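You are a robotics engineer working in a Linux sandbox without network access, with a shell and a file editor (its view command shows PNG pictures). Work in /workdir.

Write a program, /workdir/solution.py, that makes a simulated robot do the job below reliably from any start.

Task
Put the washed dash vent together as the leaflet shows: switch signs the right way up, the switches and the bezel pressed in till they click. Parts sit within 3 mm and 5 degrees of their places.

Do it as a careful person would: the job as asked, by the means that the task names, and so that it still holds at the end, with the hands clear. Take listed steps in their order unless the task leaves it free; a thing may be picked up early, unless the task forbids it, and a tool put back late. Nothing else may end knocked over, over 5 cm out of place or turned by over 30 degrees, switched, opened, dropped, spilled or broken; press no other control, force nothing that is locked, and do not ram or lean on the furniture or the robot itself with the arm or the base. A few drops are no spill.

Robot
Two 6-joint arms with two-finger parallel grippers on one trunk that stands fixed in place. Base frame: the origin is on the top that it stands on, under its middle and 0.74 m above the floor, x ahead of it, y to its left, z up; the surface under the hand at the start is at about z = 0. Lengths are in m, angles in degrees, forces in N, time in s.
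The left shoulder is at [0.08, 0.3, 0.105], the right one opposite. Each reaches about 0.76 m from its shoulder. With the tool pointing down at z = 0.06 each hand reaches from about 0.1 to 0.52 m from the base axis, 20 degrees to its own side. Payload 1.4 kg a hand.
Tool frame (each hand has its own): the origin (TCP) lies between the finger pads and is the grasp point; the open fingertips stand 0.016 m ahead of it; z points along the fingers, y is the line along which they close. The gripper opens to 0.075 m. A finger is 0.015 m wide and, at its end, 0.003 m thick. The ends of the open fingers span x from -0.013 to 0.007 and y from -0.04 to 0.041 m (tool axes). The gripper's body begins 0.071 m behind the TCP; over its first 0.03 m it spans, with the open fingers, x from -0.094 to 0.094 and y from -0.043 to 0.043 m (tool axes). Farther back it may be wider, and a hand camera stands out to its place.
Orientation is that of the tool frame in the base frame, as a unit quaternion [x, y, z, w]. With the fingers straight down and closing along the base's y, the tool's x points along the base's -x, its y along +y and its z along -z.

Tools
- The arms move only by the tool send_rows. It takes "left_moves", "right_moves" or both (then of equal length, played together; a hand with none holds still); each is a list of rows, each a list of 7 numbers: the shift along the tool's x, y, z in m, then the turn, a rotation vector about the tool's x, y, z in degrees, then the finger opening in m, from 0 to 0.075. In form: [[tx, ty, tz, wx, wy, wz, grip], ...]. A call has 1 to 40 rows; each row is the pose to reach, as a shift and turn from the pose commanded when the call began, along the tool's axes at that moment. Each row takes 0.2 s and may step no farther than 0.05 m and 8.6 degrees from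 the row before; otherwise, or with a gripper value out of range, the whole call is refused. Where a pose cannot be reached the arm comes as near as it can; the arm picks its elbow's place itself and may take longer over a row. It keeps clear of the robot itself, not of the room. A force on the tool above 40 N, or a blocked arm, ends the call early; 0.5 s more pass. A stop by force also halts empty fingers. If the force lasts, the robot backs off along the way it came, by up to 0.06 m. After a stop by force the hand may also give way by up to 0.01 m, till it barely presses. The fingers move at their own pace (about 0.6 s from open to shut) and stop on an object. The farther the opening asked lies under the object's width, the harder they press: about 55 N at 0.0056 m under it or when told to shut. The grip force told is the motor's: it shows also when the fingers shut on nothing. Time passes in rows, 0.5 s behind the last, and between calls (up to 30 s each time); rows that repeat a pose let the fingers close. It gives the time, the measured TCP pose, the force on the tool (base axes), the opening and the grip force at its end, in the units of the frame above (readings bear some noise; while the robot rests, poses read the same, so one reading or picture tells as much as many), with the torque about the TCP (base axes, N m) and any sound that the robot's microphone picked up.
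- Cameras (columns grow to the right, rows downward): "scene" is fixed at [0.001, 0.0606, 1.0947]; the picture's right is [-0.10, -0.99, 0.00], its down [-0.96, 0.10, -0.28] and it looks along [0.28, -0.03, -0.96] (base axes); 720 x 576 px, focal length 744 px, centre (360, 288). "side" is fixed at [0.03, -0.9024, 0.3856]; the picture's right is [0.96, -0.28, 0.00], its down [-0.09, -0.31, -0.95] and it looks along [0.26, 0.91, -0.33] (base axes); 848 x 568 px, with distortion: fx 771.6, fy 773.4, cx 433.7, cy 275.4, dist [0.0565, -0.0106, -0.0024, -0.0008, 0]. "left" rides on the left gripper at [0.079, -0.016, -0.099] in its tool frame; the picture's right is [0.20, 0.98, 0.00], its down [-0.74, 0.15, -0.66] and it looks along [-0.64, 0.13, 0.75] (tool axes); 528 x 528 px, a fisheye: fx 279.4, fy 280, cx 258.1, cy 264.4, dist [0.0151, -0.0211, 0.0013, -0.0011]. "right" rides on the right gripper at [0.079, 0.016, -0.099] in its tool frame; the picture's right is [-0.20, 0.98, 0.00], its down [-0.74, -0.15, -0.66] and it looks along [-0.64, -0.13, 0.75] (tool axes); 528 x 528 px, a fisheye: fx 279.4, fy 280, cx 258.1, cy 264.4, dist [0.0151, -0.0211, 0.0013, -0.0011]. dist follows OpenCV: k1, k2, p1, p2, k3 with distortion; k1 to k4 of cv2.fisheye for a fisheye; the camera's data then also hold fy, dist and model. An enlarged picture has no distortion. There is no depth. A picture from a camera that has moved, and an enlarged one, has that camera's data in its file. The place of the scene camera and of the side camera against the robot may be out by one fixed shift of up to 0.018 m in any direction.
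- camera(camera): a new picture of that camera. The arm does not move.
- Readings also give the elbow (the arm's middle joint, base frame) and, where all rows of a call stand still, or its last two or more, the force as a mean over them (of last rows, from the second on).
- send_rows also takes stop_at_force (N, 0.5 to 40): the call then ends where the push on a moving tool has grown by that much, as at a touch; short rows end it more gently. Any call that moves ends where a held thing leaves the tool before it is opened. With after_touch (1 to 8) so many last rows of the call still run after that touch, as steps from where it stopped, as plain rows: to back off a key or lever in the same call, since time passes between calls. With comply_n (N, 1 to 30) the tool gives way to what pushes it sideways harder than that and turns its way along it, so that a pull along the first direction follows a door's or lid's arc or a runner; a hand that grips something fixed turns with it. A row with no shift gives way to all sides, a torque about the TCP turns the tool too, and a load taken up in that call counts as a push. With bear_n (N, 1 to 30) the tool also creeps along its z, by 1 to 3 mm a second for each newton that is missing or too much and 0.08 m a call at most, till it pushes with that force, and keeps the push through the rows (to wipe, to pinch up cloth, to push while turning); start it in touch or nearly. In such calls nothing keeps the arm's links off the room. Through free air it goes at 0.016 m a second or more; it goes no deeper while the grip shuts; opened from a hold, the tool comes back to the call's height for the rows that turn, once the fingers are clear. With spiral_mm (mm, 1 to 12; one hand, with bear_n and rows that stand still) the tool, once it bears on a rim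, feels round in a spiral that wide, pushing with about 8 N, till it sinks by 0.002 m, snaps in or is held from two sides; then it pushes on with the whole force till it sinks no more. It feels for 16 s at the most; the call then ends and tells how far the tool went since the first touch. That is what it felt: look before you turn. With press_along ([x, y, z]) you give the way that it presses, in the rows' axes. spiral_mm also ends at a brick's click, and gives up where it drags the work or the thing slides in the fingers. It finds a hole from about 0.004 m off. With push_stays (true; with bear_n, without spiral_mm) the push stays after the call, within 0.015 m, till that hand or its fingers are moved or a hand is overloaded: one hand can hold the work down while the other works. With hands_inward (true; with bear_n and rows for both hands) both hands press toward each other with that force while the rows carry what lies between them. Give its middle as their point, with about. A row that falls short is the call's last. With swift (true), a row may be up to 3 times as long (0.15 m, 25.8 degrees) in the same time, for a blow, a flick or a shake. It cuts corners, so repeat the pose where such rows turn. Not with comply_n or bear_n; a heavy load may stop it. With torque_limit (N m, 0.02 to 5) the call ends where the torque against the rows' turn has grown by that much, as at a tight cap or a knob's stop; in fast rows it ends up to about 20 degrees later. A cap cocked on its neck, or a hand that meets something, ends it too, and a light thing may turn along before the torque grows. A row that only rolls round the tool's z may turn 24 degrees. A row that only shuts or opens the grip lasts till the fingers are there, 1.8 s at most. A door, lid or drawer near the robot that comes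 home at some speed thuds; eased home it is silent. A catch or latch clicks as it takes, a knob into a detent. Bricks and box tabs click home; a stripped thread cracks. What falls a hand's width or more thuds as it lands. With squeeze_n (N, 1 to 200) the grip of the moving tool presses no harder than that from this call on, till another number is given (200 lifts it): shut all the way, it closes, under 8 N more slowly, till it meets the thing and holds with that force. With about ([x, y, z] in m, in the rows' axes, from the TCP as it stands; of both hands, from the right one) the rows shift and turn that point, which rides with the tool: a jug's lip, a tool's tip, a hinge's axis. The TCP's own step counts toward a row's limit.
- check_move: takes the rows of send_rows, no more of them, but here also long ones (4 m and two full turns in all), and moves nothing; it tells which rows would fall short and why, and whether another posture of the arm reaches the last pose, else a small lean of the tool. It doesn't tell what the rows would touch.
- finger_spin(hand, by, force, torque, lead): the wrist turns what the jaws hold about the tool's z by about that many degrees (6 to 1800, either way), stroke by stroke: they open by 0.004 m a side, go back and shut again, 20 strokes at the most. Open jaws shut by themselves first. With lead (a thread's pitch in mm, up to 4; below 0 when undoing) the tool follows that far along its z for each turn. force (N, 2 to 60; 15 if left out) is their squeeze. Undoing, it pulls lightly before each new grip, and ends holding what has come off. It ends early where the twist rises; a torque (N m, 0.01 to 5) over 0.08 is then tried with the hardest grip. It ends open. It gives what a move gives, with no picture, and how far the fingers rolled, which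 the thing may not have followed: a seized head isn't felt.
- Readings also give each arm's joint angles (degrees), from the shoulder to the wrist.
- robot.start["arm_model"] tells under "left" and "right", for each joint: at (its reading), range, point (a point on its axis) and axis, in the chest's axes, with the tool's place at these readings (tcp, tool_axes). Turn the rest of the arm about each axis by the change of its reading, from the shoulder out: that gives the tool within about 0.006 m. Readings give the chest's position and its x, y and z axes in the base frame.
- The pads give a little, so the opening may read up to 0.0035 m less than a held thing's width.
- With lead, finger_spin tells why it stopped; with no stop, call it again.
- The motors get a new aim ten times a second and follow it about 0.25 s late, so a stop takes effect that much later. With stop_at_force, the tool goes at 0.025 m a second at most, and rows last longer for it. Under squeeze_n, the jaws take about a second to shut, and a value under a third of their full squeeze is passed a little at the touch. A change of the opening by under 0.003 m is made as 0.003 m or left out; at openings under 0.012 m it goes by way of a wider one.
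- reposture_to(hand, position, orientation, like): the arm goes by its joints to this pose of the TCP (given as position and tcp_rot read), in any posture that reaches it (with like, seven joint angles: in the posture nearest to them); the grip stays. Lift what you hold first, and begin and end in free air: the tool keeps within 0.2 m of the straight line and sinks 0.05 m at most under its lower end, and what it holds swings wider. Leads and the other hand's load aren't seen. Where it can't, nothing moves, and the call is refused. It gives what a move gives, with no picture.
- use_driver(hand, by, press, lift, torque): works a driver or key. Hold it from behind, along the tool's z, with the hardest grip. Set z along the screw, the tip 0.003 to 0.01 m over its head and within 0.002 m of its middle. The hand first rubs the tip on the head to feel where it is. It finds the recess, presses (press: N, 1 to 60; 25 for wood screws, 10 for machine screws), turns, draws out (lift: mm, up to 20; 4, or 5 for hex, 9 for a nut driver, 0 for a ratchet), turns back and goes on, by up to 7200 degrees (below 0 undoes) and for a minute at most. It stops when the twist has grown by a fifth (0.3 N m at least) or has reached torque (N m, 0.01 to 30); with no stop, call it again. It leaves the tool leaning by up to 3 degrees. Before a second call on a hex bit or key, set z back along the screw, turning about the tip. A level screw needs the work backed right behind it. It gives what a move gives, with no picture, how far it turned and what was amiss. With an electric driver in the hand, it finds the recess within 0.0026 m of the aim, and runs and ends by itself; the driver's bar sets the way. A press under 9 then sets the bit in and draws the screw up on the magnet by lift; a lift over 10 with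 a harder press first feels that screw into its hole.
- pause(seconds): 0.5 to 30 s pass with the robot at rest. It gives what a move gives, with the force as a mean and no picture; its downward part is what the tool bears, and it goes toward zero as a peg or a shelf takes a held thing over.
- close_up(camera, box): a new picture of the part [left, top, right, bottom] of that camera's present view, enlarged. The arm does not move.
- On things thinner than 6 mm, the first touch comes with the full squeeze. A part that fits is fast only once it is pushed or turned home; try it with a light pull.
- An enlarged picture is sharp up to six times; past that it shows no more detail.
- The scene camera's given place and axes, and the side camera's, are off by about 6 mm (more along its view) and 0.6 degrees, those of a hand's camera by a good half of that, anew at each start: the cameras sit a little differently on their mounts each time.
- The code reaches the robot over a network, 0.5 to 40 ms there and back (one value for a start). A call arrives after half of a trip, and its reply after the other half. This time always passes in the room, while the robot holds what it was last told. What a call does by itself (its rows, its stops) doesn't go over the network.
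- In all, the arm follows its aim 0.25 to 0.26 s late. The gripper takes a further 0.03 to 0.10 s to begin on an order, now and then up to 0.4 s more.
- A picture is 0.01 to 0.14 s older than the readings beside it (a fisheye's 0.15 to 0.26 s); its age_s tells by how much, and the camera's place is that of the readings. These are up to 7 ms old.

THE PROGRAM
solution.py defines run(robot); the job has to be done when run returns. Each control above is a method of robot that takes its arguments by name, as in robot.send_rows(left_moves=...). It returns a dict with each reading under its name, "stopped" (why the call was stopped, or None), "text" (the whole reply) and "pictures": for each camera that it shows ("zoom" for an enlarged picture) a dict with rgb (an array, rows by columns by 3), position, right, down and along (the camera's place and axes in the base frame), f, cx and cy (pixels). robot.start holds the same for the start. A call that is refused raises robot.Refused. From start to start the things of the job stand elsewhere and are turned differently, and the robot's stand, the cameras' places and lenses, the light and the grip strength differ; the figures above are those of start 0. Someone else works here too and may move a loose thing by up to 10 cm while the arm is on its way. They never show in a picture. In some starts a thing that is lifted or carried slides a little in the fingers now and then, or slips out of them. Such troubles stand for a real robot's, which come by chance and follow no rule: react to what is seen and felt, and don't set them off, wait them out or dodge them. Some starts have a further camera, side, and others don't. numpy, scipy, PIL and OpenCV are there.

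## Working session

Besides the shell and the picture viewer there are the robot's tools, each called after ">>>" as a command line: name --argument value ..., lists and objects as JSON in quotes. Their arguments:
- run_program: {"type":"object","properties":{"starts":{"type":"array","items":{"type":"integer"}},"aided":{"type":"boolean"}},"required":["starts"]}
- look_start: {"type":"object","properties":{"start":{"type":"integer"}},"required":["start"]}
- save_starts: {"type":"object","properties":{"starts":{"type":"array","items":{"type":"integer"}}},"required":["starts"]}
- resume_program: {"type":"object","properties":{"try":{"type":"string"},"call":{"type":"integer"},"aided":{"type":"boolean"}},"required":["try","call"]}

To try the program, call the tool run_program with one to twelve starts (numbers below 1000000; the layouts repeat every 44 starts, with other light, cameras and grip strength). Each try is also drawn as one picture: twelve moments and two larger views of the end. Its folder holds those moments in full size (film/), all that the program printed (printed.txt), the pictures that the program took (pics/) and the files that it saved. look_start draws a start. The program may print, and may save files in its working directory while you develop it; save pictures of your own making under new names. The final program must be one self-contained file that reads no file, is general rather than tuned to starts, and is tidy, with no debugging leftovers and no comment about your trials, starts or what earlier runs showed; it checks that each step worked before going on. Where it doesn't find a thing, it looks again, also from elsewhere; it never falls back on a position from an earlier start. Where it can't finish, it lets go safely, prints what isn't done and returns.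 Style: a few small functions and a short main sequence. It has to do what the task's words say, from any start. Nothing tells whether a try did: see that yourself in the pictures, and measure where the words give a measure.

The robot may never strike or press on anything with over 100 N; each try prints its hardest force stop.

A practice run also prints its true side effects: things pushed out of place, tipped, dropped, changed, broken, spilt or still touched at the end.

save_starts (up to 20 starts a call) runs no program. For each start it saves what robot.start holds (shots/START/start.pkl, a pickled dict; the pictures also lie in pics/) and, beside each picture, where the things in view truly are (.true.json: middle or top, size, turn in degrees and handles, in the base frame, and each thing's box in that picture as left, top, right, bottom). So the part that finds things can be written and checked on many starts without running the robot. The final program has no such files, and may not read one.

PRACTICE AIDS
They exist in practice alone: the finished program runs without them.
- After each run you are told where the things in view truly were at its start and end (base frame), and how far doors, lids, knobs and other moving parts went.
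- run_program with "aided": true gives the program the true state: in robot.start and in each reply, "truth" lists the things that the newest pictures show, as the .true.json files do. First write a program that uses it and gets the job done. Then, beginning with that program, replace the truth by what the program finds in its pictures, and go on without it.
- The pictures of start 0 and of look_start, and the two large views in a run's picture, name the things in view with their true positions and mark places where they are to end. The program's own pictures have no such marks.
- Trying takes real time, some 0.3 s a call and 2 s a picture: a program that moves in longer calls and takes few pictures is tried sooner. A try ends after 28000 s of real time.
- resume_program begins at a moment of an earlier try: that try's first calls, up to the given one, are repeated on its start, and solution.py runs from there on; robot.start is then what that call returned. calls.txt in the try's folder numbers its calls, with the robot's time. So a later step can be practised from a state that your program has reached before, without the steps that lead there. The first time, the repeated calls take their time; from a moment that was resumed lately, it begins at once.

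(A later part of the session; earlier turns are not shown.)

```bash
cd /workdir && sed -n 980,1480p solution.py
```

```text
            return [stop for stop in first[1:] + last for _ in range(2)][:-1]
    raise Setback(f"the {arm.side} arm finds no free way")


# ---------------------------------------------------------------- choosing grips

SLACK = 6       # how far each finger stands off a part before it closes
SET_DOWN, HAND_OVER = 4.0, 4.0      # what those detours cost
AWKWARD = 18.0      # a vane is pushed rather than taken by a grip that costs more
TIGHTER = np.array([1.5, 0, 2.5, 0, 0, 0])      # a change of the joints that takes the hand nearer to the robot's body
SQUARE = [(0, 0)]       # how a hand may lean and turn off its grip
SKEWED = list(itertools.product((0, 12, -12, 22, -22), (0, 20, -20)))


def strain(arm, joints):
    """What a posture costs: more near the joints' ends, stretched, folded, across the trunk, or where it has failed."""
    room, swing, elbow = arm.chain.room(joints), joints[..., 0], joints[..., 2]
    excess = np.maximum([2 - room / 9, 2 - elbow / 25, (elbow - 130) / 10, (swing - 65) / 10], 0)
    shunned = sum(3 * np.exp(-(norm(joints - posture, axis=-1) / 30) ** 2) for posture in arm.shunned)
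    return np.where(room > 3, (excess ** 2).sum(axis=0) + shunned, np.inf)


def levelled(tools, lean, yaw):
    """The tools, turned about their pinch so that the fingers are side by side but for a skew; and their former tilts."""
    tilts = np.degrees(np.arcsin(np.clip(tools[:, 2, 1], -1, 1)))
    pinches = tools[:, :3, 3] + PINCH * tools[:, :3, 2]
    axes = rotation((0, 0, yaw)) @ rotation(unit(np.cross((0, 0, 1), tools[:, :3, 1])) * (tilts[:, None] + lean)) @ tools[:, :3, :3]
    return pose(pinches - PINCH * axes[:, :, 2], axes), tilts


def lifted(arm, tools, heights):
    """The tools that much higher. Where the wrist couldn't bend so far there, they lean outward about their pinch."""
    tools = pose(np.multiply.outer(heights, (0, 0, 1))) @ tools
    pinches = (tools @ (0, 0, PINCH, 1))[..., :3]
    axes = unit(np.cross(pinches - arm.shoulder(), (0, 0, 1)))
    leaned = pose(pinches, rotation(np.multiply.outer((0, 5, 10, 15), axes))) @ pose(-pinches) @ tools
    return np.choose((arm.chain.room(arm.solve(leaned)) > 3).argmax(axis=0)[..., None, None], leaned)


def stances(arm, ground, shape, frames, grips, lean=0, yaw=0, ask=False):
    """For parts at these poses, each with its grip: the cost, the tool's pose, and how high above it the way is free.

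    With ask, the robot is asked about those postures that come near its body.
    """
    tools, tilts = levelled(frames @ grips["pose"], lean, yaw)
    costs = strain(arm, arm.solve(tools)) + ((tilts + lean) / 12) ** 2 + 2.5 * (1 + tools[:, 2, 2]) + grips["price"]
    costs += np.where(grips["floor"] & bool(lean or yaw), np.inf, (abs(lean) + abs(yaw)) / np.where(grips["width"] > 15, 4, 8))
    lifts = np.zeros(len(tools))
    for width in np.unique(grips["width"]):
        rows = np.flatnonzero(np.isfinite(costs) & (grips["width"] == width))
        for some in np.array_split(rows, len(rows) // 500 + 1):
            tips, body = (place(tools[some], points) for points in hand_points(round(width + 2 * SLACK)))
            rise, part = np.maximum(-ground.clearance(tips, 2), 0), place(frames[some], shape.corners)
            tools[some, 2, 3] += rise
            costs[some] += np.where((rise < 4.5) & (ground.clearance(body, 4) + rise > 4), rise / 4, np.inf)
            costs[some] += 1.5 * (ground.clearance(tips, 5) + rise < -3)
            costs[some] += 4 * (ground.clearance(body, 8) + rise < 8) + (ground.clearance(body, MARGIN) < MARGIN)
            lowest = np.minimum(tips[..., 2].min(axis=1), part[..., 2].min(axis=1))
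            lifts[some] = MARGIN + 4 - np.min([*(ground.clearance(points, MARGIN + 3) for points in (tips, body, part)),
                                               tips[..., 2].min(axis=1) - part[..., 2].max(axis=1), lowest - LOOSE], axis=0)
    lifts = np.minimum(lifts, 125)
    rows = np.flatnonzero(np.isfinite(costs))
    if len(rows):
        higher = lifted(arm, tools[rows], lifts[rows])
        joints, above = arm.solve(tools[rows]), arm.solve(higher)
        costs[rows] += lifts[rows] / 60 + norm(gap(tools[rows], higher)[:, 3:], axis=1)
        costs[rows] += np.where(arm_clear(arm, ground, joints) > 0, strain(arm, above), np.inf)
        for row, low, high in zip(rows, joints, above) if ask else ():
            if costs[row] < 60 and (low[0] > 55 or low[2] > 125) and any(arm.meets_body(one + TIGHTER) for one in (low, high)):
                costs[row] += np.inf if any(arm.meets_body(one) for one in (low, high)) else 8
    return costs, tools, lifts


def efforts(arms, ground, shape, frames, grips, skews=SQUARE):
    """What it costs to take up or put down a part: by arm, pose of the part, and grip."""
    axes = frames[:, None, 2, :3, None] * grips["pose"][None, :, :3, :3]
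    stations, ways = np.nonzero((axes[..., 2].sum(axis=-1) < -0.5) & (abs(axes[..., 1].sum(axis=-1)) < 0.5))
    costs = np.full((2, len(frames), len(grips)), np.inf)
    for number, arm in enumerate(arms if len(ways) else ()):
        costs[number, stations, ways] = np.min([stances(arm, ground, shape, frames[stations], grips[ways], *skew, skews is SKEWED)[0]
                                                for skew in skews], axis=0)
    return costs


def free_spots(arms, ground, size):
    """A few places where the table is bare, within good reach of both arms or of one."""
    grid = np.array([(x, y, 0.0) for x in range(-200, 200, 15) for y in range(-540, 541, 15)])
    grid = grid[(ground.clearance(grid[:, None], size) >= 0) & (place(inv(arms[0].base), grid)[:, 0] > 90)]
    off = [abs(norm(grid - arm.shoulder() * (1, 1, 0), axis=1) - 300) for arm in arms]
    spots = []
    for costs in (np.maximum(*off), np.maximum(*off), *(one + 0.1 * two for one, two in (off, off[::-1]))):
        spots += [spot for spot in grid[np.argsort(costs)] if all(norm(spot - other) > 70 for other in spots)][:1]
    return spots


def table_poses(arms, ground, kind, rests):
    """Poses in which a part can be put down, lying in one of these ways."""
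    return np.array([shift(*spot) @ turn(z=yaw) @ rest for spot in free_spots(arms, ground, int(kind.radius) + 18)
                     for yaw in range(0, 360, 20) for rest in rests]).reshape(-1, 4, 4)


@functools.cache
def swept_hand(width):
    """The solids that a hand sweeps as it comes up to a part and closes on it."""
    wide = width + 2 * SLACK
    swept = [np.vstack(pair) for pair in zip(fingers(width), fingers(wide))] + hand_body(wide)
    return [Block(np.vstack([corners, corners - (0, 0, 60)])) for corners in swept]


def hands_fit(one, two):
    """Whether two hands can hold a part at once by these grips."""
    for first, second in ((one, two), (two, one)):
        tips, body = (place(inv(first["pose"]) @ second["pose"], points) for points in hand_points(round(second["width"] + 2 * SLACK)))
        for number, block in enumerate(swept_hand(first["width"])):
            if block.depth(tips).max() > (-4 if number < 4 else -10) or block.depth(body).max() > -10:
                return False
    return True


def air_efforts(arms, ground, grips):
    """Poses of a part in the air between the arms, and what they cost by arm, pose and grip."""
    middle = place(arms[0].stand(), (290, 0, 190))
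    frames = pose(middle, Rotation.random(400, random_state=1).as_matrix())
    costs = np.full((2, len(frames), len(grips)), np.inf)
    for number, arm in enumerate(arms):
        tools = frames[:, None] @ grips["pose"]
        rows = (tools[..., 1, 2] * arm.sign < -0.25) & (tools[..., 2, 2] < 0.2) & (tools[..., 0, 2] > -0.3)
        joints = arm.solve(tools[rows])
        clear = (arm_clear(arm, ground, joints) > 0) & (ground.clearance(place(tools[rows], np.vstack(hand_body(40))), 50) > 30)
        behind = strain(arm, arm.solve(tools[rows] @ shift(z=-90)))
        costs[number][rows] = np.where(clear, strain(arm, joints) + behind + np.maximum(tools[rows][:, 2, 2] + 0.5, 0), np.inf)
    return frames, costs + grips["price"]


class Step:
    """Which arm is to hold a part by which grip, and what comes next: "seat", "table" or "hand" at a pose, or "push" by a stroke."""

    def __init__(self, arm, grip, action, frame, next_grip=None):
        self.arm, self.grip, self.action, self.frame, self.next_grip = arm, grip, action, frame, next_grip


def plan(arms, ground, part, grips, starts, goals):
    """The first step of the cheapest way to one of the goal poses; starts is the cost of each arm's first grip."""
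    direct = efforts(arms, ground, part.shape, goals, grips) + np.where(grips["seats"], 0, np.inf)
    ahead = direct.min(axis=1)
    if (starts + ahead).min() < starts.min() + ahead.min() + SET_DOWN:
        side, way = np.unravel_index((starts + ahead).argmin(), starts.shape)
        return Step(arms[side], grips[way], "seat", goals[direct[side, :, way].argmin()])
    spots = table_poses(arms, ground, part.kind, part.kind.steady)
    table, (places, air) = efforts(arms, ground, part.shape, spots, grips), air_efforts(arms, ground, grips)
    meet = np.array([(air[0, :, way, None] + air[1]).min(axis=0) for way in range(len(grips))])
    meet[np.isfinite(meet) & ~fitting_pairs(part.kind, grips, np.isfinite(meet))] = np.inf
    for _ in range(4):
        by_table = table + (table + ahead[:, None]).min(axis=(0, 2))[:, None] + SET_DOWN
        by_hand = np.array([meet + ahead[1], meet.T + ahead[0]]) + HAND_OVER
        options = np.array([direct.min(axis=1), by_table.min(axis=1, initial=np.inf), by_hand.min(axis=2)])
        ahead = options.min(axis=0)
    action, side, way = np.unravel_index((options + starts).argmin(), options.shape)
    if np.isinf(options[action, side, way] + starts[side, way]):
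        raise Setback(f"no grip gets the {part.kind.name} to its place")
    if action == 0:
        return Step(arms[side], grips[way], "seat", goals[direct[side, :, way].argmin()])
    if action == 1:
        return Step(arms[side], grips[way], "table", spots[by_table[side, :, way].argmin()])
    taken = by_hand[side, way].argmin()
    return Step(arms[side], grips[way], "hand", places[(air[side, :, way] + air[1 - side, :, taken]).argmin()], grips[taken])


def first_grips(arms, ground, part, skews=SQUARE):
    """What it costs to take up a part, by arm and grip. Edge to edge, one that is propped up would slip out."""
    costs = efforts(arms, ground, part.shape, part.frame[None], part.kind.grips, skews)[:, 0]
    return costs + AWKWARD * (part.kind.grips["floor"] & (ground.clearance(part.corners() * (1, 1, 0), 3) < 0))


def pushes(arms, ground, part):
    """Ways to push a part over bare table: a pose of the fingertips behind it, their stroke, and what a grip costs after it."""
    points, tips = place(part.frame, part.shape.points), grips((0, 0, 5), "y", 0, range(-36, 37, 18), floor=True)
    for way, length in itertools.product(yaws(range(0, 360, 15))[:, :3, 0], (40, 70)):
        inline = (points - part.middle())[abs(np.cross(points - part.middle(), way)[:, 2]) < 8]
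        behind = part.middle() * (1, 1, 0) + way * ((inline @ way).min() - 16)
        path = pose(np.outer(np.arange(10, length - 9, 5), way))
        if ground.clearance(place(path, np.vstack([points, behind])), 2).min() > min(0, points[:, 2].min()) - 2.5:
            cost = min(first_grips(arms, ground, Part(part.kind, path[-1] @ part.frame)).min(), 2 * AWKWARD) + 70 / length
            for yaw, tip in itertools.product(yaws(range(0, 180, 30)), tips):
                yield np.array((inv(part.frame) @ pose(behind) @ yaw @ tip["pose"], *tip.tolist()[1:]), GRIP), pose(length * way), cost


def plan_push(arms, ground, with_part, part, limit):
    """The cheapest push that takes a part to where it can be gripped, if one costs less than the limit."""
    if ways := list(pushes(arms, ground, part)):
        tips, strokes, after = map(np.array, zip(*ways))
        rows, ends = np.arange(len(ways)), ((with_part, pose(np.zeros((len(ways), 3))) @ part.frame), (ground, strokes @ part.frame))
        for ask in (False, True):
            costs = after[rows] + [np.maximum(*(stances(arm, under, part.shape, frames[rows], tips[rows], ask=ask)[0]
                                                for under, frames in ends)) for arm in arms]
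            order = costs.min(axis=0).argsort()[:80]
            rows, costs = rows[order], costs[:, order]
        if costs.min() < limit:
            return Step(arms[costs[:, 0].argmin()], tips[rows[0]], "push", strokes[rows[0]])


def fitting_pairs(kind, grips, wanted):
    """For the wanted pairs of grips, whether two hands can use them at once."""
    fits = np.zeros(wanted.shape, bool)
    for one, two in zip(*np.nonzero(np.triu(wanted | wanted.T))):
        if (one, two) not in kind.fitting or two >= len(kind.grips):
            kind.fitting[one, two] = hands_fit(grips[one], grips[two])
        fits[one, two] = fits[two, one] = kind.fitting[one, two]
    return fits


# ---------------------------------------------------------------- finding the parts

MAP = np.stack(np.meshgrid(np.arange(-340, 480, 2.0), np.arange(-630, 630, 2.0), 12, indexing="ij"), axis=-1)[:, :, 0]
ON_TOP = (abs(MAP[..., :2]) < (50, 147)).all(axis=-1)
MAP[ON_TOP, 2] = TOP + 6
TINTS = np.array([[1 / 3, 1, 0], [1 / 3, -1, 1], [1 / 3, 0, -1]], np.float32)
GREYS = np.array([(0, 0, 0), (-1, 0, 0)])
LIKELY, CERTAIN = 0.3, 0.65    # scores of a part's fit


def map_cell(points):
    return np.round((points - MAP[0, 0])[..., :2] / 2).astype(np.int32)


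class SceneCamera:
    """The fixed camera. It finds its own pose in the work frame from the housing and the racks."""

    def __init__(self, robot):
        self.robot = robot
        self.take(Picture(robot.start["pictures"]["scene"]))

    def take(self, picture):
        guesses = [inv(picture.pose) @ shift(x, y) for x in (220, 300) for y in range(-200, 201, 80)]
        self.wide, self.fit = picture, search_edges(picture, FIXTURES, guesses, 0.065 * picture.focal[0],
                                                    spread(100, 100, 15, 1, 1, 3), scale=2, tries=6)

    def eye(self):
        return inv(self.fit.frame)

    def look(self, points=None):
        if points is not None:
            return enlarged(self.robot, "scene", self.wide, place(self.fit.frame, points))
        self.take(Picture(self.robot.camera(camera="scene")["pictures"]["scene"]))
        return self.wide

    def base(self):
        """The pose of the robot's base in the work frame."""
        return upright(self.eye() @ inv(self.wide.pose))

    def leaflet(self):
        """The pose of the leaflet's stand in the work frame."""
        guesses = [self.fit.frame @ shift(260, y, 2) @ turn(z=yaw) @ LEANING for y in (-30, 90) for yaw in range(-16, 17, 4)]
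        return upright(self.eye() @ search_edges(self.wide, LEAFLET, guesses, 60, spread(50, 80, 50, 10, 5, 10), scale=2, tries=6).frame)


class Overview:
    """A camera's whole view as a map of the table, in tints against the table's own."""

    def __init__(self, camera):
        picture = camera.look()
        self.camera, self.zooms, self.back = camera, [], inv(camera.eye())
        self.open, self.level = None, None
        points = place(self.back, MAP)
        tints = np.log(picture.sample(picture.project(points))) @ TINTS
        self.shown = picture.inside(picture.project(points)) & (points[..., 2] > 50)
        near = tints[self.shown & (norm(MAP[..., :2] / (1, 2), axis=-1) < 300)]
        self.table = np.median(near[near[:, 0] >= np.median(near[:, 0])], axis=0)
        self.tints = tints - self.table
        levels = np.clip(self.tints * 50 + 150, 0, 255).astype(np.uint8)
        self.odd = np.minimum(norm(levels - cv2.medianBlur(levels, 13).astype(np.float32), axis=-1) / 8, 1) ** 2

    def keep_to(self, region, bodies):
        """Narrows the search to what shows of a level region of the map among these convex bodies."""
        self.open, self.level = (self.shown & region).astype(np.uint8), MAP[region][0, 2]
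        self.hide(bodies)

    def hide(self, bodies):
        eye = inv(self.back)[:3, 3]
        for corners in bodies:
            shadow = eye + (corners - eye) * (eye[2] - self.level) / np.maximum(eye[2] - corners[:, 2:], 10)
            cv2.fillConvexPoly(self.open, cv2.convexHull(map_cell(shadow)[:, ::-1].copy()), 0)

    def spots(self, kind):
        """The places of a kind's tint, the likeliest first."""
        likely = kind.matches(self.tints) * self.open * (self.odd if kind.matches(GREYS).any() else 1)
        likely = cv2.GaussianBlur(likely.astype(np.float32), (0, 0), norm(np.ptp(kind.shape.solids[0].corners, axis=0)[:2]) / 7)
        peaks = np.argwhere((likely == cv2.dilate(likely, np.ones((21, 21)))) & (likely > 0.02))
        return [MAP[tuple(peak)] * (1, 1, 0) for peak in sorted(peaks, key=lambda peak: -likely[tuple(peak)])]

    def zoom(self, points):
        """An enlarged picture that shows these points, and not too small."""
        for picture in self.zooms:
            pixels = picture.project(place(self.back, points))
            if picture.inside(pixels).all() and np.ptp(pixels, axis=0).max() > picture.size.max() / 5:
                return picture
        self.zooms.append(self.camera.look(points))
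        return self.zooms[-1]

    def examine(self, kind, guesses, reach, others, bare=0.5):
        """The part that fits best within reach mm of the guesses, scored by its edges and by whether that share of it shows its tint."""
        points = place(guesses, kind.shape.corners).reshape(-1, 3)
        picture = self.zoom(around(points, (8, 8, 0)))
        doubt = level_doubt(self.back, reach, reach, 1.2, 6, 6, 8)
        reach *= picture.focal[0] / norm(place(self.back, points.mean(axis=0)))
        fit = search_edges(picture, kind.shape, self.back @ guesses, reach, doubt,
                           [(shape, self.back @ frame) for shape, frame in others], tries=6)
        corners = kind.shape.solids[0].corners
        skin = picture.project(place(fit.frame, 0.75 * corners + 0.25 * corners.mean(axis=0)))
        tinted = kind.matches(np.log(picture.sample(skin[None])) @ TINTS - self.table).mean()
        part = Part(kind, inv(self.back) @ fit.frame)
        part.score = fit.score * min(1, tinted / bare) * min(1, fit.count / len(kind.shape.points) / 0.15)
        return part

    def find(self, kind, count, known, trust):
        """Up to that many more parts of a kind: in the racks, and then wherever its tint shows.

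        trust lowers the score of a find that is in doubt.
        """
        others, found = [(FIXTURES, np.eye(4))] + [(part.shape, part.frame) for part in known], []
        for home in kind.homes:
            if self.open[tuple(map_cell(home[:3, 3]))]:
                part = self.examine(kind, home @ EITHER_WAY, 1, others, 0.2)
                part.frame = min(home @ EITHER_WAY, key=lambda frame: norm(gap(frame, part.frame)))
                part.score, part.sighted = 2 * part.score, True
                found = distinct(found + [trust(part)], known)
        for spot in self.spots(kind)[:count + 6]:
            if sum(part.score > CERTAIN for part in found) < count:
                part = self.examine(kind, lying_at(kind, spot), kind.leeway, others)
                found = distinct(found + [trust(part)], known)
        for part in found[:count]:
            self.hide([place(part.frame, solid.corners) for solid in part.shape.solids if kind is not FRONT])
        return found[:count]


def lying_at(kind, spot):
    """The poses in which a part may lie at a place."""
    height = max([plate.top for plate in HOUSING.solids + RACKS.solids if plate.under(spot[None])], default=0)
    return (shift(*spot[:2], height) @ kind.yaws[:, None] @ kind.rests).reshape(-1, 4, 4)


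def distinct(found, known):
    """The likely parts, best first, without those that lie in a better or a known one."""
    kept = []
    for part in sorted(found, key=lambda part: -part.score):
        if part.score > LIKELY and not any(other.holds(part.middle()) for other in known + kept):
            kept.append(part)
    return kept


# ---------------------------------------------------------------- the bench

LOOKOUTS = [(-90, 90), (110, 90), (0, 380), (250, 300), (-170, 200), (0, 0)]     # where each hand looks, on its own side


def viewpoints(slant, distances=(200, 240, 280), rolls=(0,)):
    """Poses of a tool whose camera looks at the origin, from that many degrees off the upright."""
    return [turn(y=180 - slant) @ shift(z=-distance) @ turn(z=roll) @ turn(y=aside) @ shift(-79, 0, 99)
            for distance in distances for roll in rolls for aside in (22, 10, 0)]


STEEP, SHALLOW, FROM_AFAR = viewpoints(30), viewpoints(45), viewpoints(55, (280, 340, 400), range(0, 360, 45))
BROADSIDE = yaws((45, 135, 70, 90, 110, 250, 270, 290, 225, 315))


class Bench:
    """The robot, and what it knows of the things on the table."""

    def __init__(self, robot):
        self.scene, self.arms = SceneCamera(robot), [Arm(robot, side) for side in ("left", "right")]
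        self.base, self.leaflet = self.scene.base(), self.scene.leaflet()
        self.fixed = [(SURROUNDS, np.eye(4)), (TRUNK, self.base), (LEAFLET_STAND, self.leaflet)]
        self.parts, self.missed, self.stale, self.dropped = [], [], True, False
        self.watcher = None     # the arm whose camera looks at a vane in the other hand
        self.latest = self.arms[0], PARKED      # the arm that was last sent somewhere, and its posture there
        for arm in self.arms:
            arm.base = self.base

    def other(self, arm):
        return self.arms[arm is self.arms[0]]

    def holder(self, part):
        return next((arm for arm in self.arms if arm.load is part), None)

    def lying(self, without=None):
        """The parts that no hand holds."""
        return [part for part in self.parts if part is not without and not self.holder(part)]

    def loose(self, kind):
        return [part for part in self.parts if part.kind is kind and not part.seated]

    def forget(self, part):
        self.parts.remove(part)
        self.missed.append(part)
        self.stale = True

    def ground(self, without=None):
        return Ground(self.fixed + [(part.shape, part.frame) for part in self.lying(without)])

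    def go(self, arm, joints):
        if arm.chain.room(joints) < 1:
            raise Setback(f"the {arm.side} arm can't reach there")
        arm.travel(route(arm, self.other(arm), self.ground(), joints))

    def park(self, arm):
        if np.abs(arm.joints - PARKED).max() > 5:
            self.go(arm, PARKED)

    def visit(self, arm, tool):
        """Takes a hand to a pose, with an empty other arm out of its way, and finds where it truly is."""
        if not self.other(arm).load:
            self.park(self.other(arm))
        self.latest = arm, arm.solve(tool)
        self.go(*self.latest)
        if arm.mounted < 0.7 and not arm.load:
            arm.find_mount()
        self.locate(arm)

    def approach(self, arms, tools, opening, depth=0):
        """Takes an empty hand to the easiest of these poses that is clear, and from which it could go that deep."""
        ground, costs = self.ground(), []
        free = ground.clearance(place(tools, np.vstack(hand_points(opening))), 40) > 30
        for arm in arms:
            joints, other = arm.solve(tools), self.other(arm)
            clear = (arm_clear(arm, ground, joints) > 0) & (not other.load or apart(arm.balls(joints), other.balls(other.joints)) > 30)
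            cost = strain(arm, joints) + strain(arm, arm.solve(shift(z=-depth) @ tools)) + 5 * tools[:, 2, 2] + tools[:, 2, 3] / 100
            costs.append(np.where(free & clear, cost + norm(joints - arm.joints, axis=1) / 80, np.inf))
        if np.isinf(np.min(costs)):
            raise Setback("no hand gets there")
        side, way = np.unravel_index(np.argmin(costs), np.shape(costs))
        arms[side].grip = opening
        self.visit(arms[side], tools[way])
        return arms[side], tools[way]

    def overlook(self, arms, frame, sides=EVERY_WAY, views=STEEP + SHALLOW):
        """Takes a hand to where its camera has a good view of a place, from one of these sides; gives its arm."""
        return self.approach(arms, (frame @ sides[:, None] @ views).reshape(-1, 4, 4), 40)[0]

    def hiding(self, arm, without=None):
        """The things that may hide something from a hand's camera, with their poses in its frame."""
        near = [part for part in self.lying(without) if norm(part.frame[:2, 3] - arm.tool()[:2, 3]) < 160 or part.on_housing()]
        held = [(arm.load.shape, inv(arm.hold["pose"] @ arm.mount))] if arm.load not in (None, without) else []
        other = self.other(arm)
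        return [(part.shape, inv(arm.eye()) @ part.frame) for part in near] + held + [
            (hand_shape(round(other.opening)), inv(arm.eye()) @ other.tool())]

    def locate(self, arm):
        """Corrects an arm's errors from where its camera sees the housing and the racks."""
        picture, expected, hiding = arm.look(), inv(arm.eye()), self.hiding(arm)
        doubt = 4 * arm.doubt_at(np.eye(4)) + spread(1, 1, 1, 0.05, 0.05, 0.05)
        fit = search_edges(picture, FIXTURES, [expected], 12, doubt, hiding, 2, 2)
        if fit.support < 0.72 and len(picture.edges_of(FIXTURES, expected, hiding)[0]) > 300:
            wider = search_widely(picture, FIXTURES, expected, arm.eye_slopes() @ FIRST_DOUBT @ arm.eye_slopes().T, hiding)
            if wider.support > max(fit.support + 0.1, 0.7):
                fit, arm.doubt = wider, arm.doubt + FIRST_DOUBT / 4
            elif fit.support < 0.58:
                raise Setback(f"the {arm.side} camera doesn't make out the housing and the racks")
        if fit.support > 0.62 and fit.least > 0.4 and fit.count > 60:
            arm.learn(fit)

    def register(self, arm, picture):
        """Corrects an arm's errors from a close picture of the housing."""
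        doubt = 4 * arm.doubt_at(np.eye(4)) + spread(0.5, 0.5, 0.5, 0.05, 0.05, 0.05)
        fit = fit_edges(picture, HOUSING, inv(arm.eye()), doubt, self.hiding(arm), (12, 6, 3, 2))
        if fit.support > 0.6 and fit.count > 40:
            arm.learn(fit)

    def trust(self, camera, part):
        """Lowers a find's score where it can't lie, where none was found before, or where a close look should show it better."""
        sunk = Ground(self.fixed).clearance(place(part.frame, part.shape.points)[:, None], 0) < -14
        if sunk.mean() > 0.2 or (camera is not self.scene and part.score < 0.5):
            part.score = 0
        elif camera is self.scene:
            part.score *= 0.6 ** sum(other.kind is part.kind and norm(other.middle() - part.middle()) < 20 for other in self.missed)
        return part

    def search(self, camera):
        """Looks through a camera for the parts that are still missing; after a drop, also on top of the housing."""
        bodies = [box(100, 294, (0, TOP)), box(50, 336, (0, 27)), place(self.leaflet @ LEANING, LEAFLET.corners)]
        bodies += [place(self.base, solid.corners) for solid in TRUNK.solids[1:]]
        bodies += [middle + box(*[1.4 * size] * 3) for arm in self.arms if arm is not camera
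                   for middle, size in zip(arm.balls(arm.joints), BALLS)]
        seated = [place(part.frame, solid.corners) for part in self.parts if part.seated for solid in part.shape.solids]
        overview = Overview(camera)
        for region, hiding in [(~ON_TOP, bodies), (ON_TOP, seated)][:1 + self.dropped]:
            overview.keep_to(region, hiding)
            for kind, count in KINDS.items():
                if missing := count - sum(part.kind is kind for part in self.parts):
                    self.parts += overview.find(kind, missing, self.lying(), functools.partial(self.trust, camera))

    def survey(self, kind):
        """Finds the loose parts anew. If none of this kind shows, the hands go and look."""
        for arm in self.arms:
            self.park(arm)
        self.parts, self.stale = [part for part in self.parts if part.seated], False
        self.search(self.scene)
        for (x, y), arm in itertools.product(LOOKOUTS, self.arms):
            if self.loose(kind):
                return
            with contextlib.suppress(Setback):
                self.search(self.overlook([arm], shift(x, arm.sign * y, 40)))
```

```bash
cd /workdir && sed -n 1480,1970p solution.py
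```

```text
                self.search(self.overlook([arm], shift(x, arm.sign * y, 40)))
        raise Setback(f"no {kind.name} is to be seen")


# ---------------------------------------------------------------- looking closely

class Glance:
    """An enlarged picture of a hand's camera, in which a part is sought up to that many mm from where it was."""

    def __init__(self, bench, arm, part, margin):
        self.picture, self.kind = arm.look(around(part.corners(), margin + 5)), part.kind
        if part.on_housing():
            bench.register(arm, self.picture)
        self.back, self.seated = inv(arm.eye()), [other for other in bench.parts if other.seated]
        self.hiding = bench.hiding(arm, part) + [(HOUSING if part.on_housing() else FIXTURES, self.back)]
        self.scale = self.picture.focal[0] / norm(place(self.back, part.middle()))

    def seek(self, guesses, reach, doubt, tries=4):
        """The best fit within reach mm of the guessed poses, with its pose in the work frame."""
        fit = search_edges(self.picture, self.kind.shape, self.back @ guesses, reach * self.scale, doubt, self.hiding,
                           tries=tries, possible=self.possible)
        fit = right_way_round(self.picture, self.kind, fit, self.hiding)
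        fit.frame = inv(self.back) @ fit.frame
        return fit

    def possible(self, fit):
        """Whether the part would be clear of the housing and of the other parts there."""
        part = Part(self.kind, inv(self.back) @ fit.frame)
        return not (HOUSING.solids[0].pierced(place(part.frame, part.shape.points)) or any(part.holds(other.middle()) for other in self.seated))


def right_way_round(picture, kind, fit, hiding=()):
    """A fit, or a turn of it that has the same outline and suits the sign better."""
    fits = [fit_edges(picture, kind.shape, fit.frame @ guise, spread(*[1] * 6), hiding, (4, 2)) for guise in kind.guises]
    return best(fits) if best(fits).score > max(fits[0].score, fit.score, 0.5) + 0.05 else fit


def sight(bench, arm, part, off):
    """Finds a part again with a hand's camera. It may lie that many mm from where it was seen."""
    if (lowest := part.corners()[:, 2].min()) < (0 if part.at_home() else 7):
        part.frame = shift(z=-lowest) @ part.frame
    glance, axes = Glance(bench, arm, part, off), pose(axes=part.frame[:3, :3])
    holder = bench.holder(part)
    raised, play = holder or part.on_housing(), 0.7 if part.at_home() else off
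    doubt = told_in(axes, spread(play, play, *((off, 5, 5) if raised else (0.6, 2.5, 2.5)), play)) + 4 * arm.doubt_at(part.frame)
    fit = glance.seek(part.frame @ inv(axes) @ yaws(np.array((0, -0.6, 0.6)) * play) @ axes, off, doubt)
    if off > 5 and not raised and (fit.support < 0.65 or fit.score < 0.7 and not part.at_home() or not part.sighted):
        anyhow = glance.seek(lying_at(part.kind, part.middle()), part.kind.leeway - 4, spread(5, 5, 5, 8, 8, 8), tries=14)
        fit = anyhow if anyhow.score > fit.score + (0.12 if part.sighted else 0.02) else fit
    if fit.score < 0.35 or fit.least < 0.25 and not part.sighted:
        if not raised:
            bench.forget(part)
        raise Setback(f"the {part.kind.name} is not where it was")
    turned = part.sighted and not part.is_near(fit.frame, np.inf, 25)
    part.move(fit.frame)
    part.sighted = True
    if turned:
        if holder:
            holder.hold["pose"], holder.play = inv(part.frame) @ holder.tool(), 3
        raise Setback(f"the {part.kind.name} doesn't lie as it did")


def check_hold(arm, picture=None, hiding=(), widely=True):
    """Finds how a part lies in the fingers: as it did, unless it has plainly slid."""
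    kind, back, play = arm.load.kind, inv(arm.mount), arm.play
    in_tool, pinched = inv(arm.hold["pose"]), shift(z=-PINCH) @ inv(arm.hold["pose"])
    picture = picture or arm.look(around(place(arm.tool() @ in_tool, kind.shape.corners), 12))
    scale = picture.focal[0] / norm((back @ in_tool)[:3, 3])
    doubt = told_in(pinched, spread(play, 0.4, play, 1.2, 1.7 * play, 0.8))
    fit = search_edges(picture, kind.shape, [back @ in_tool], play * scale, doubt, hiding, 3 if play > 1 else 1, 2)
    if fit.score < 0.7 and widely:
        guesses = [back @ shift(z=PINCH) @ turn(y=slid) @ turn(x=lean) @ pinched for slid in range(-42, 43, 6) for lean in (0, 11, -11)]
        slid = search_edges(picture, kind.shape, guesses, 18 * scale, told_in(pinched, spread(6, 0.7, 6, 4, 5, 1.5)), hiding, tries=10)
        fit = slid if slid.score > max(fit.score + 0.15, 0.62) and slid.support > fit.support + 0.08 else fit
    fit = right_way_round(picture, kind, fit, hiding)
    found = kind.twin(arm.mount @ fit.frame, in_tool)
    if fit.score > 0.45:
        arm.hold["pose"], arm.play = inv(found), 0.4 if fit.score > 0.65 else play
        if norm(gap(in_tool, found)[3:]) > 25:
            raise Setback(f"the {kind.name} doesn't lie in the fingers as it should")


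def check_across(bench, arm):
    """Has the watcher find how a vane has slid and tipped in the fingers, whose own camera sees it only edge-on."""
    part, pinch, pinched = arm.load, arm.tool() @ shift(z=PINCH), shift(z=-PINCH) @ inv(arm.hold["pose"])
    part.frame = pinch @ pinched
    glance = Glance(bench, bench.watcher, part, 30)
    guesses = np.array([pinch @ turn(y=slid) @ pinched for slid in range(-24, 25, 4)])
    fit = glance.seek(guesses, 8, told_in(pinched, spread(4, 0.6, 4, 1.5, 4, 0.8)), tries=6)
    slid = gap(pinch, fit.frame @ inv(pinched)) * (1, 0, 1, 0, 1, 0)
    if fit.score > 0.55:
        arm.hold["pose"] = inv(shift(z=PINCH) @ twist(slid) @ pinched)


def aim_at(bench, arm, goal):
    """Looks at the held part and the housing together; tells how far the part is from a pose."""
    corners = place(np.array([goal, arm.tool() @ inv(arm.hold["pose"])]), arm.load.shape.corners).reshape(-1, 3)
    picture = arm.look(around(np.vstack([corners, goal[:3, 3] + box(70, 70, 0)]), 8))
    bench.register(arm, picture)
    check_hold(arm, picture, [(HOUSING, inv(arm.eye()))], widely=not bench.watcher)
    if bench.watcher:
        check_across(bench, arm)
    return gap(goal, arm.tool() @ inv(arm.hold["pose"]))


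def caught_at(kind, seat):
    """Poses in which a part may be caught on its way into its seat."""
    return np.array([shift(z=up) @ seat @ turn(x=roll) @ turn(y=pitch) for up in np.arange(2, kind.travel + 12, 8)
                     for roll in (0, 12, -12, 28, -28) for pitch in (0, 6, -6, 14, -14, 24, -24)])


def inspect(bench, part, seat):
    """Looks at a part on the housing, from several sides if need be, and tells whether it is in its seat."""
    for needed in (0.7, 0.6, 0.6, 0.5):
        arm = bench.overlook(bench.arms, pose(part.frame[:3, 3], seat[:3, :3]), BROADSIDE[2:-2], STEEP)
        glance = Glance(bench, arm, part, 25)
        fit = glance.seek(seat[None], 0.5, spread(0.7, 0.5, 0.7, 3, 1, 0.7) + arm.doubt_at(seat), tries=1)
        if fit.support < 0.6:
            astray = best(glance.seek(guesses, 15, spread(4, 4, 4, 10, 6, 6), tries=25)
                          for guesses in (caught_at(part.kind, seat), lying_at(part.kind, part.middle())))
            fit = astray if astray.score > max(fit.support + 0.1, needed) else fit
        if fit.support > 0.52:
            part.move(fit.frame)
            return part.is_near(seat, 3.5, 10)
        arm.shunned.append(arm.joints)
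    bench.forget(part)
    bench.dropped = True
    raise Setback(f"the {part.kind.name} is not to be seen on the housing")


# ---------------------------------------------------------------- taking and putting

def stance(bench, arm, part, frame, grip, skews=SQUARE):
    """The tool's pose for a part at a pose, how high above that the way is free, and the skew that it takes."""
    ground = bench.ground(part)
    options = [(*stances(arm, ground, part.shape, frame[None], np.array([grip]), *skew, skews is SKEWED), skew) for skew in skews]
    costs, tools, lifts, skew = min(options, key=lambda option: option[0][0])
    if np.isinf(costs[0]):
        raise Setback(f"the {arm.side} hand has no room at the {part.kind.name}")
    return tools[0], lifts[0], skew


def holds(arm, grip):
    return max(grip["width"] - 4, 1.2) < arm.opening < grip["width"] + 2.5


def close_on(arm, part, grip):
    """Shuts the fingers on a part. It comes into line between them or jams askew, in which case it can't be seated so."""
    arm.set_grip(0)
    if not holds(arm, grip):
        arm.set_grip(grip["width"] + 2 * SLACK)
        part.sighted = False
        raise Setback(f"the {arm.side} hand missed the {part.kind.name}")
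    pinch = grip["pose"] @ shift(z=PINCH)
    off = gap(pinch, inv(part.frame) @ arm.tool() @ shift(z=PINCH))
    askew = norm(off[[3, 5]]) > 7 and arm.opening > grip["width"] - 0.45
    arm.load, arm.hold, arm.play = part, grip.copy(), 1.5
    arm.hold["pose"] = pinch @ twist(off * (1, 0, 1, askew, 1, askew)) @ shift(z=-PINCH)
    arm.hold["seats"] &= not askew


def let_go(arm, frame, slack=SLACK):
    """Opens the fingers on a part that is to come to rest at a pose."""
    arm.load.frame, arm.load = frame, None
    arm.set_grip(arm.hold["width"] + 2 * slack)


def rise(arm, height):
    start = arm.tool()
    arm.glide(lifted(arm, start, min(height, 18)))
    if height > 20:
        arm.glide(lifted(arm, start, height), 20)


def back_off(arm):
    arm.glide(arm.tool() @ shift(z=-20))
    arm.glide(arm.tool() @ shift(z=-70), 15)


def come_to(bench, arm, part, grip):
    """Brings a hand's open fingers to a grip on a lying part, and tells how high above that the way is free."""
    arm.grip = grip["width"] + 2 * SLACK
    tool, lift, skew = stance(bench, arm, part, part.frame, grip, SKEWED)
    bench.visit(arm, lifted(arm, tool, lift))
    sight(bench, arm, part, 12)
    tool, lift, _ = stance(bench, arm, part, part.frame, grip, [skew])
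    above = part.corners()[:, 2].max() + 8 - place(tool, (0, 0, 16))[2]
    arm.reach(lifted(arm, tool, min(above, lift)), 12)
    sight(bench, arm, part, 4)
    tool, lift, _ = stance(bench, arm, part, part.frame, grip, [skew])
    arm.reach(tool)
    if norm(gap(tool, arm.tool())[:3]) > 6:
        raise Setback(f"the {arm.side} hand doesn't get to the {part.kind.name}")
    if grip["floor"] and (floor := bench.ground(part).clearance(place(arm.tool(), hand_points(round(arm.opening))[0]), 1)) < 11:
        arm.glide(shift(z=-floor - 3.5) @ arm.tool())
    return lift


def pick(bench, arm, part, grip):
    lift = come_to(bench, arm, part, grip)
    close_on(arm, part, grip)
    rise(arm, lift)
    check_hold(arm)


def push(bench, arm, part, grip, stroke):
    lift = come_to(bench, arm, part, grip)
    part.frame, part.sighted = pose(-10 * unit(stroke[:3, 3])) @ stroke @ part.frame, False
    arm.glide(shift(z=-3) @ stroke @ arm.tool(), 3)
    rise(arm, lift)


def bring(bench, arm, frame):
    """Takes the held part to where it is free above a pose, and tells how high that is."""
    tool, lift, _ = stance(bench, arm, arm.load, frame, arm.hold)
    bench.visit(arm, lifted(arm, tool, lift))
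    return lift


def put_down(bench, arm, frame):
    lift = bring(bench, arm, frame)
    check_hold(arm)
    tool = stance(bench, arm, arm.load, frame, arm.hold)[0]
    arm.reach(shift(z=12) @ tool, 12)
    arm.glide(shift(z=-2.5) @ tool, 4)
    let_go(arm, frame)
    rise(arm, lift)


def set_aside(bench, arm):
    """Puts the held part on the table in whichever way is easiest; if need be from just above it, or as it hangs."""
    part, ground = arm.load, bench.ground()
    hanging = resting(part.shape, turn(y=180) @ pose(axes=arm.hold["pose"][:3, :3].T))
    for rests, height in itertools.product(((part.kind.rests[:, None] @ EITHER_WAY).reshape(-1, 4, 4), [hanging]), (0, 5, 15)):
        frames = table_poses(bench.arms, ground, part.kind, rests)
        costs = efforts(bench.arms, ground, part.shape, shift(z=height) @ frames, np.array([arm.hold]))[bench.arms.index(arm), :, 0]
        if np.isfinite(costs).any():
            break
    put_down(bench, arm, shift(z=height) @ frames[costs.argmin()])
    part.frame, part.sighted = frames[costs.argmin()], False


def hand_over(bench, giver, frame, grip):
    part, taker = giver.load, bench.other(giver)
    bench.visit(giver, frame @ giver.hold["pose"])
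    check_hold(giver)
    part.frame, taker.grip = giver.tool() @ inv(giver.hold["pose"]), grip["width"] + 2 * SLACK
    bench.go(taker, taker.solve(part.frame @ grip["pose"] @ shift(z=-90)))
    bench.locate(taker)
    for off, behind in ((16, 25), (4, 0)):
        sight(bench, taker, part, off)
        taker.reach(part.frame @ grip["pose"] @ shift(z=-behind), 10 if behind else 6)
    close_on(taker, part, grip)
    let_go(giver, part.frame)
    back_off(giver)
    bench.park(giver)
    check_hold(taker)


# ---------------------------------------------------------------- seating

def hover(bench, arm, goal, height):
    """Holds a part still at that height over a pose, and looks how it is placed."""
    arm.reach(shift(z=height) @ goal @ arm.hold["pose"], 12)
    arm.settle(shift(z=height) @ goal @ arm.hold["pose"])
    aim_at(bench, arm, goal)


def lower(bench, arm, goal, beyond):
    """Lowers a part to a pose, aiming that far beyond it, and tells how far off it has come to rest."""
    arm.glide(shift(z=-beyond) @ goal @ arm.hold["pose"], 3.5)
    return aim_at(bench, arm, goal)


def drop_in(bench, arm, seat, mouth):
    """Sets a vane's tabs on their slots, lets it go and nudges it to both sides, so that it drops."""
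    for along in (0, 0, 1.5, -1.5, 3, -3):
        hover(bench, arm, mouth @ shift(x=along), 20)
        off = lower(bench, arm, mouth @ shift(x=along), 2)
        if 2 < off[2] < 7:
            off = lower(bench, arm, mouth @ shift(x=along), 5)
        if off[2] < 2 and abs(off[0]) < 1.3 and abs(off[1]) < 3.5 and norm(off[3:]) < 6:
            break
    else:
        raise Setback(f"the {arm.load.kind.name} doesn't go in")
    let_go(arm, seat, 3)
    start = shift(z=-3) @ arm.tool()
    for side in (1, -1, 0):
        arm.glide(start @ shift(y=side * 7), 2)
    arm.set_grip(arm.hold["width"] + 2 * SLACK)


def feel_in(bench, arm, seat, mouth):
    """Sets a part on the mouth of its place, feels round till it sinks in, and lets it go in its seat."""
    for _ in range(3):
        hover(bench, arm, mouth, 8)
        height = lower(bench, arm, mouth, 7)[2]
        if height > -3:
            if not arm.send([arm.aim] * 3, bear_n=6, spiral_mm=3, press_along=(-arm.tool()[2, :3]).tolist()):
                arm.send([arm.solve(shift(z=-15) @ arm.tool())], stop_at_force=1)
            height = aim_at(bench, arm, mouth)[2]
        if height < -1.5 and lower(bench, arm, seat, 2)[2] < max(5, arm.load.kind.travel / 2):
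            return let_go(arm, seat, 4)
    raise Setback(f"the {arm.load.kind.name} doesn't go in")


def fit_in(bench, arm, seat, twin):
    """Puts the held part in its seat; twin is the pose at the seat's mouth in which its grip was planned."""
    kind, mouth = arm.load.kind, shift(z=arm.load.kind.travel) @ seat
    arm.hold["pose"] = inv(mouth) @ twin @ arm.hold["pose"]
    for one in bench.arms:
        one.clicked = False
    bring(bench, arm, mouth)
    bench.watcher = None
    if kind.name.endswith("vane"):
        with contextlib.suppress(Setback):
            bench.watcher = bench.overlook([bench.other(arm)], mouth, BROADSIDE, FROM_AFAR)
    aim_at(bench, arm, mouth)
    (drop_in if kind.name.endswith("vane") else feel_in)(bench, arm, seat, mouth)
    rise(arm, 35)


def press(arm):
    """Presses straight down, harder and harder, till it clicks or the force is high; then eases off."""
    start = arm.aim
    for aim in arm.chain.solve(pose(np.outer(np.arange(8, 121, 8), (0, 0, -1))) @ arm.chain.forward(start)):
        if arm.chain.room(aim) < 0.5 or arm.send([aim] * 3) or arm.clicked or arm.force[2] > 37:
            break
    arm.send(arm.spaced([arm.aim, start, start], 20))


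def come_down(bench, spot, opening, depth):
    """Brings the fingertips of a hand that could go that much deeper to 5 mm over a place; gives the arm and its pose there."""
    tools = np.array([shift(z=45) @ spot @ way @ turn(y=180 + tilt) @ shift(z=-16) for way in EITHER_WAY for tilt in (0, 12, -12)])
    arm, tool = bench.approach(bench.arms, tools, opening, 45 + depth)
    arm.reach(shift(z=-30) @ tool, 12)
    bench.register(arm, arm.look(spot[:3, 3] + box(110, 110, 0)))
    arm.reach(shift(z=-40) @ tool)
    return arm, shift(z=-45) @ tool


def straighten(bench, seat):
    """Squeezes the knob of a slider that leans in its slots."""
    arm, tool = come_down(bench, shift(z=0.5) @ seat, 22, 0)
    arm.settle(tool)
    for opening in (0, 22):
        arm.set_grip(opening)
    rise(arm, 30)


def press_home(bench, kind, seat):
    """Presses a part with the fingertips until it clicks; a next try is made in another posture."""
    arm, tool = come_down(bench, seat, kind.push, 90)
    arm.glide(tool)
    press(arm)
    rise(arm, 30)
    arm.shunned.append(bench.latest[1])


# ---------------------------------------------------------------- the job

SLIDERS = [(SLIDER, shift(0, y, 72.5) @ ACROSS) for y in (67, -67)]     # they tip easily, so they are looked at again
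JOB = [*((SHORT, shift(0, y, 42.8)) for y in (86, 48, -48, -86)),
       *SLIDERS,
       *((LONG, shift(x, y, 72.5) @ ACROSS) for y in (67, -67) for x in (23, -23)),
       *((THUMBWHEEL, shift(0, y, 62)) for y in (131, -131)),
       (HAZARD_SWITCH, shift(27, 0, 81)), (DEMISTER_SWITCH, shift(0, 0, 81)), (LOCK_SWITCH, shift(-27, 0, 81)),
       *SLIDERS, (FRONT, shift(z=75.5)), *SLIDERS]


def calibrate(bench, arm):
    """Finds a hand's camera on its hand, and the arm's errors over the housing."""
    for x, y in ((0, 160), (-20, 0)):
        bench.overlook([arm], shift(x, arm.sign * y, TOP + 20))


def next_step(bench, part, seat):
    ground, grips = bench.ground(part), part.kind.grips
    if holder := bench.holder(part):
        grips = np.append(grips, holder.hold)
        starts = np.full((2, len(grips)), np.inf)
        starts[bench.arms.index(holder), -1] = 0
    else:
        starts = first_grips(bench.arms, ground, part, SKEWED)
        if starts.min() >= (AWKWARD if part.kind.name.endswith("vane") else np.inf) and not part.on_housing():
            if step := plan_push(bench.arms, ground, bench.ground(), part, starts.min()):
                return step
            if np.isinf(starts.min()):
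                bench.forget(part)
    return plan(bench.arms, ground, part, grips, starts, shift(z=part.kind.travel) @ seat @ part.kind.twins)


def advance(bench, part, seat):
    """Takes a part one step nearer to its seat."""
    if not (part.on_housing() or bench.holder(part)):
        if not part.sighted:
            sight(bench, bench.overlook(bench.arms, shift(*part.middle())), part, 12)
        for arm in bench.arms if place(inv(bench.base), part.middle())[0] < 200 else ():
            bench.park(arm)
    step = next_step(bench, part, seat)
    if step.action == "push":
        push(bench, step.arm, part, step.grip, step.frame)
    elif step.arm.load is not part:
        pick(bench, step.arm, part, step.grip)
    elif step.action == "table":
        put_down(bench, step.arm, step.frame)
    elif step.action == "hand":
        hand_over(bench, step.arm, step.frame, step.next_grip)
    else:
        fit_in(bench, step.arm, seat, step.frame)


def choose(bench, kind, seat):
    """The part to go on with: one that is in this seat or under way, else the least tried of its kind."""
    for part in bench.parts:
        if part.kind is kind and (part.is_near(seat, 1, 1) if part.seated else bench.holder(part) or part.on_housing()):
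            return part
    for part in bench.loose(kind):
        if part.tries >= 4:
            bench.forget(part)
    if bench.stale or not bench.loose(kind):
        bench.survey(kind)
    return min(bench.loose(kind), key=lambda part: (part.tries, -part.score))


def install(bench, kind, seat):
    """Sees to it that a part of this kind sits upright in this seat and, if it is one that clicks, has clicked."""
    part = choose(bench, kind, seat)
    part.seated, part.tries = False, part.tries + 1
    if part.tries % 4 == 0 and bench.holder(part):
        set_aside(bench, bench.holder(part))
    for _ in range(8):
        if bench.holder(part) or not part.on_housing() or not inspect(bench, part, seat):
            advance(bench, part, seat)
        elif kind is SLIDER and not part.is_near(seat, 3.5, 3):
            straighten(bench, seat)
        elif kind.push is not None and not any(arm.clicked for arm in bench.arms):
            press_home(bench, kind, seat)
        else:
            part.frame, part.seated = seat, True
            return
    raise Setback(f"the {kind.name} doesn't get to its place")


def withdraw(bench, arm):
    """Takes a hand clear of what it was at, and finds out whether it still holds its part."""
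    arm.send([arm.aim])
    if (part := arm.load) and not holds(arm, arm.hold):
        let_go(arm, arm.tool() @ inv(arm.hold["pose"]))
        bench.dropped = True
        if not part.on_housing() or part.middle()[2] > TOP + 40:
            bench.forget(part)
    if not arm.load and bench.other(arm).load and norm((arm.tool() - bench.other(arm).tool())[:3, 3]) < 100:
        back_off(arm)
    if (room := bench.ground().clearance(place(arm.tool(), bulk(arm)), MARGIN)) < MARGIN:
        rise(arm, min(MARGIN + 10 - room, 60))
    if arm.joints[2] > 120 and not arm.load:
        bench.park(arm)


def persist(bench, action, *arguments, tries=4):
    """Does something, and after each setback again in another posture; tells whether it got done."""
    for arm in bench.arms:
        arm.shunned.clear()
    for _ in range(tries):
        try:
            action(bench, *arguments)
            return True
        except Exception as trouble:
            print("setback:", trouble)
        arm, posture = bench.latest
        arm.shunned.append(posture)
        for arm in bench.arms:
                withdraw(bench, arm)
    return False


def run(robot):
    bench, steps = Bench(robot), list(JOB)
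    for arm in bench.arms:
        persist(bench, calibrate, arm)
    while steps and persist(bench, install, *steps[0], tries=16):
        steps.pop(0)
    for arm in bench.arms:
        if arm.load:
            persist(bench, set_aside, arm)
        persist(bench, Bench.park, arm)
    missing = [kind.name for kind, count in KINDS.items() if sum(part.kind is kind and part.seated for part in bench.parts) < count]
    print("not done: " + ", ".join(missing) if missing else "the vent is put together")
```

```bash
cd /workdir && cp solution.py bak/final_060.py && rm -rf bak/src_060 && cp -r src bak/src_060 && python3 -c "import solution" && (python3 -m pyflakes solution.py || true)
```

```text
python3.13: No module named pyflakes
```

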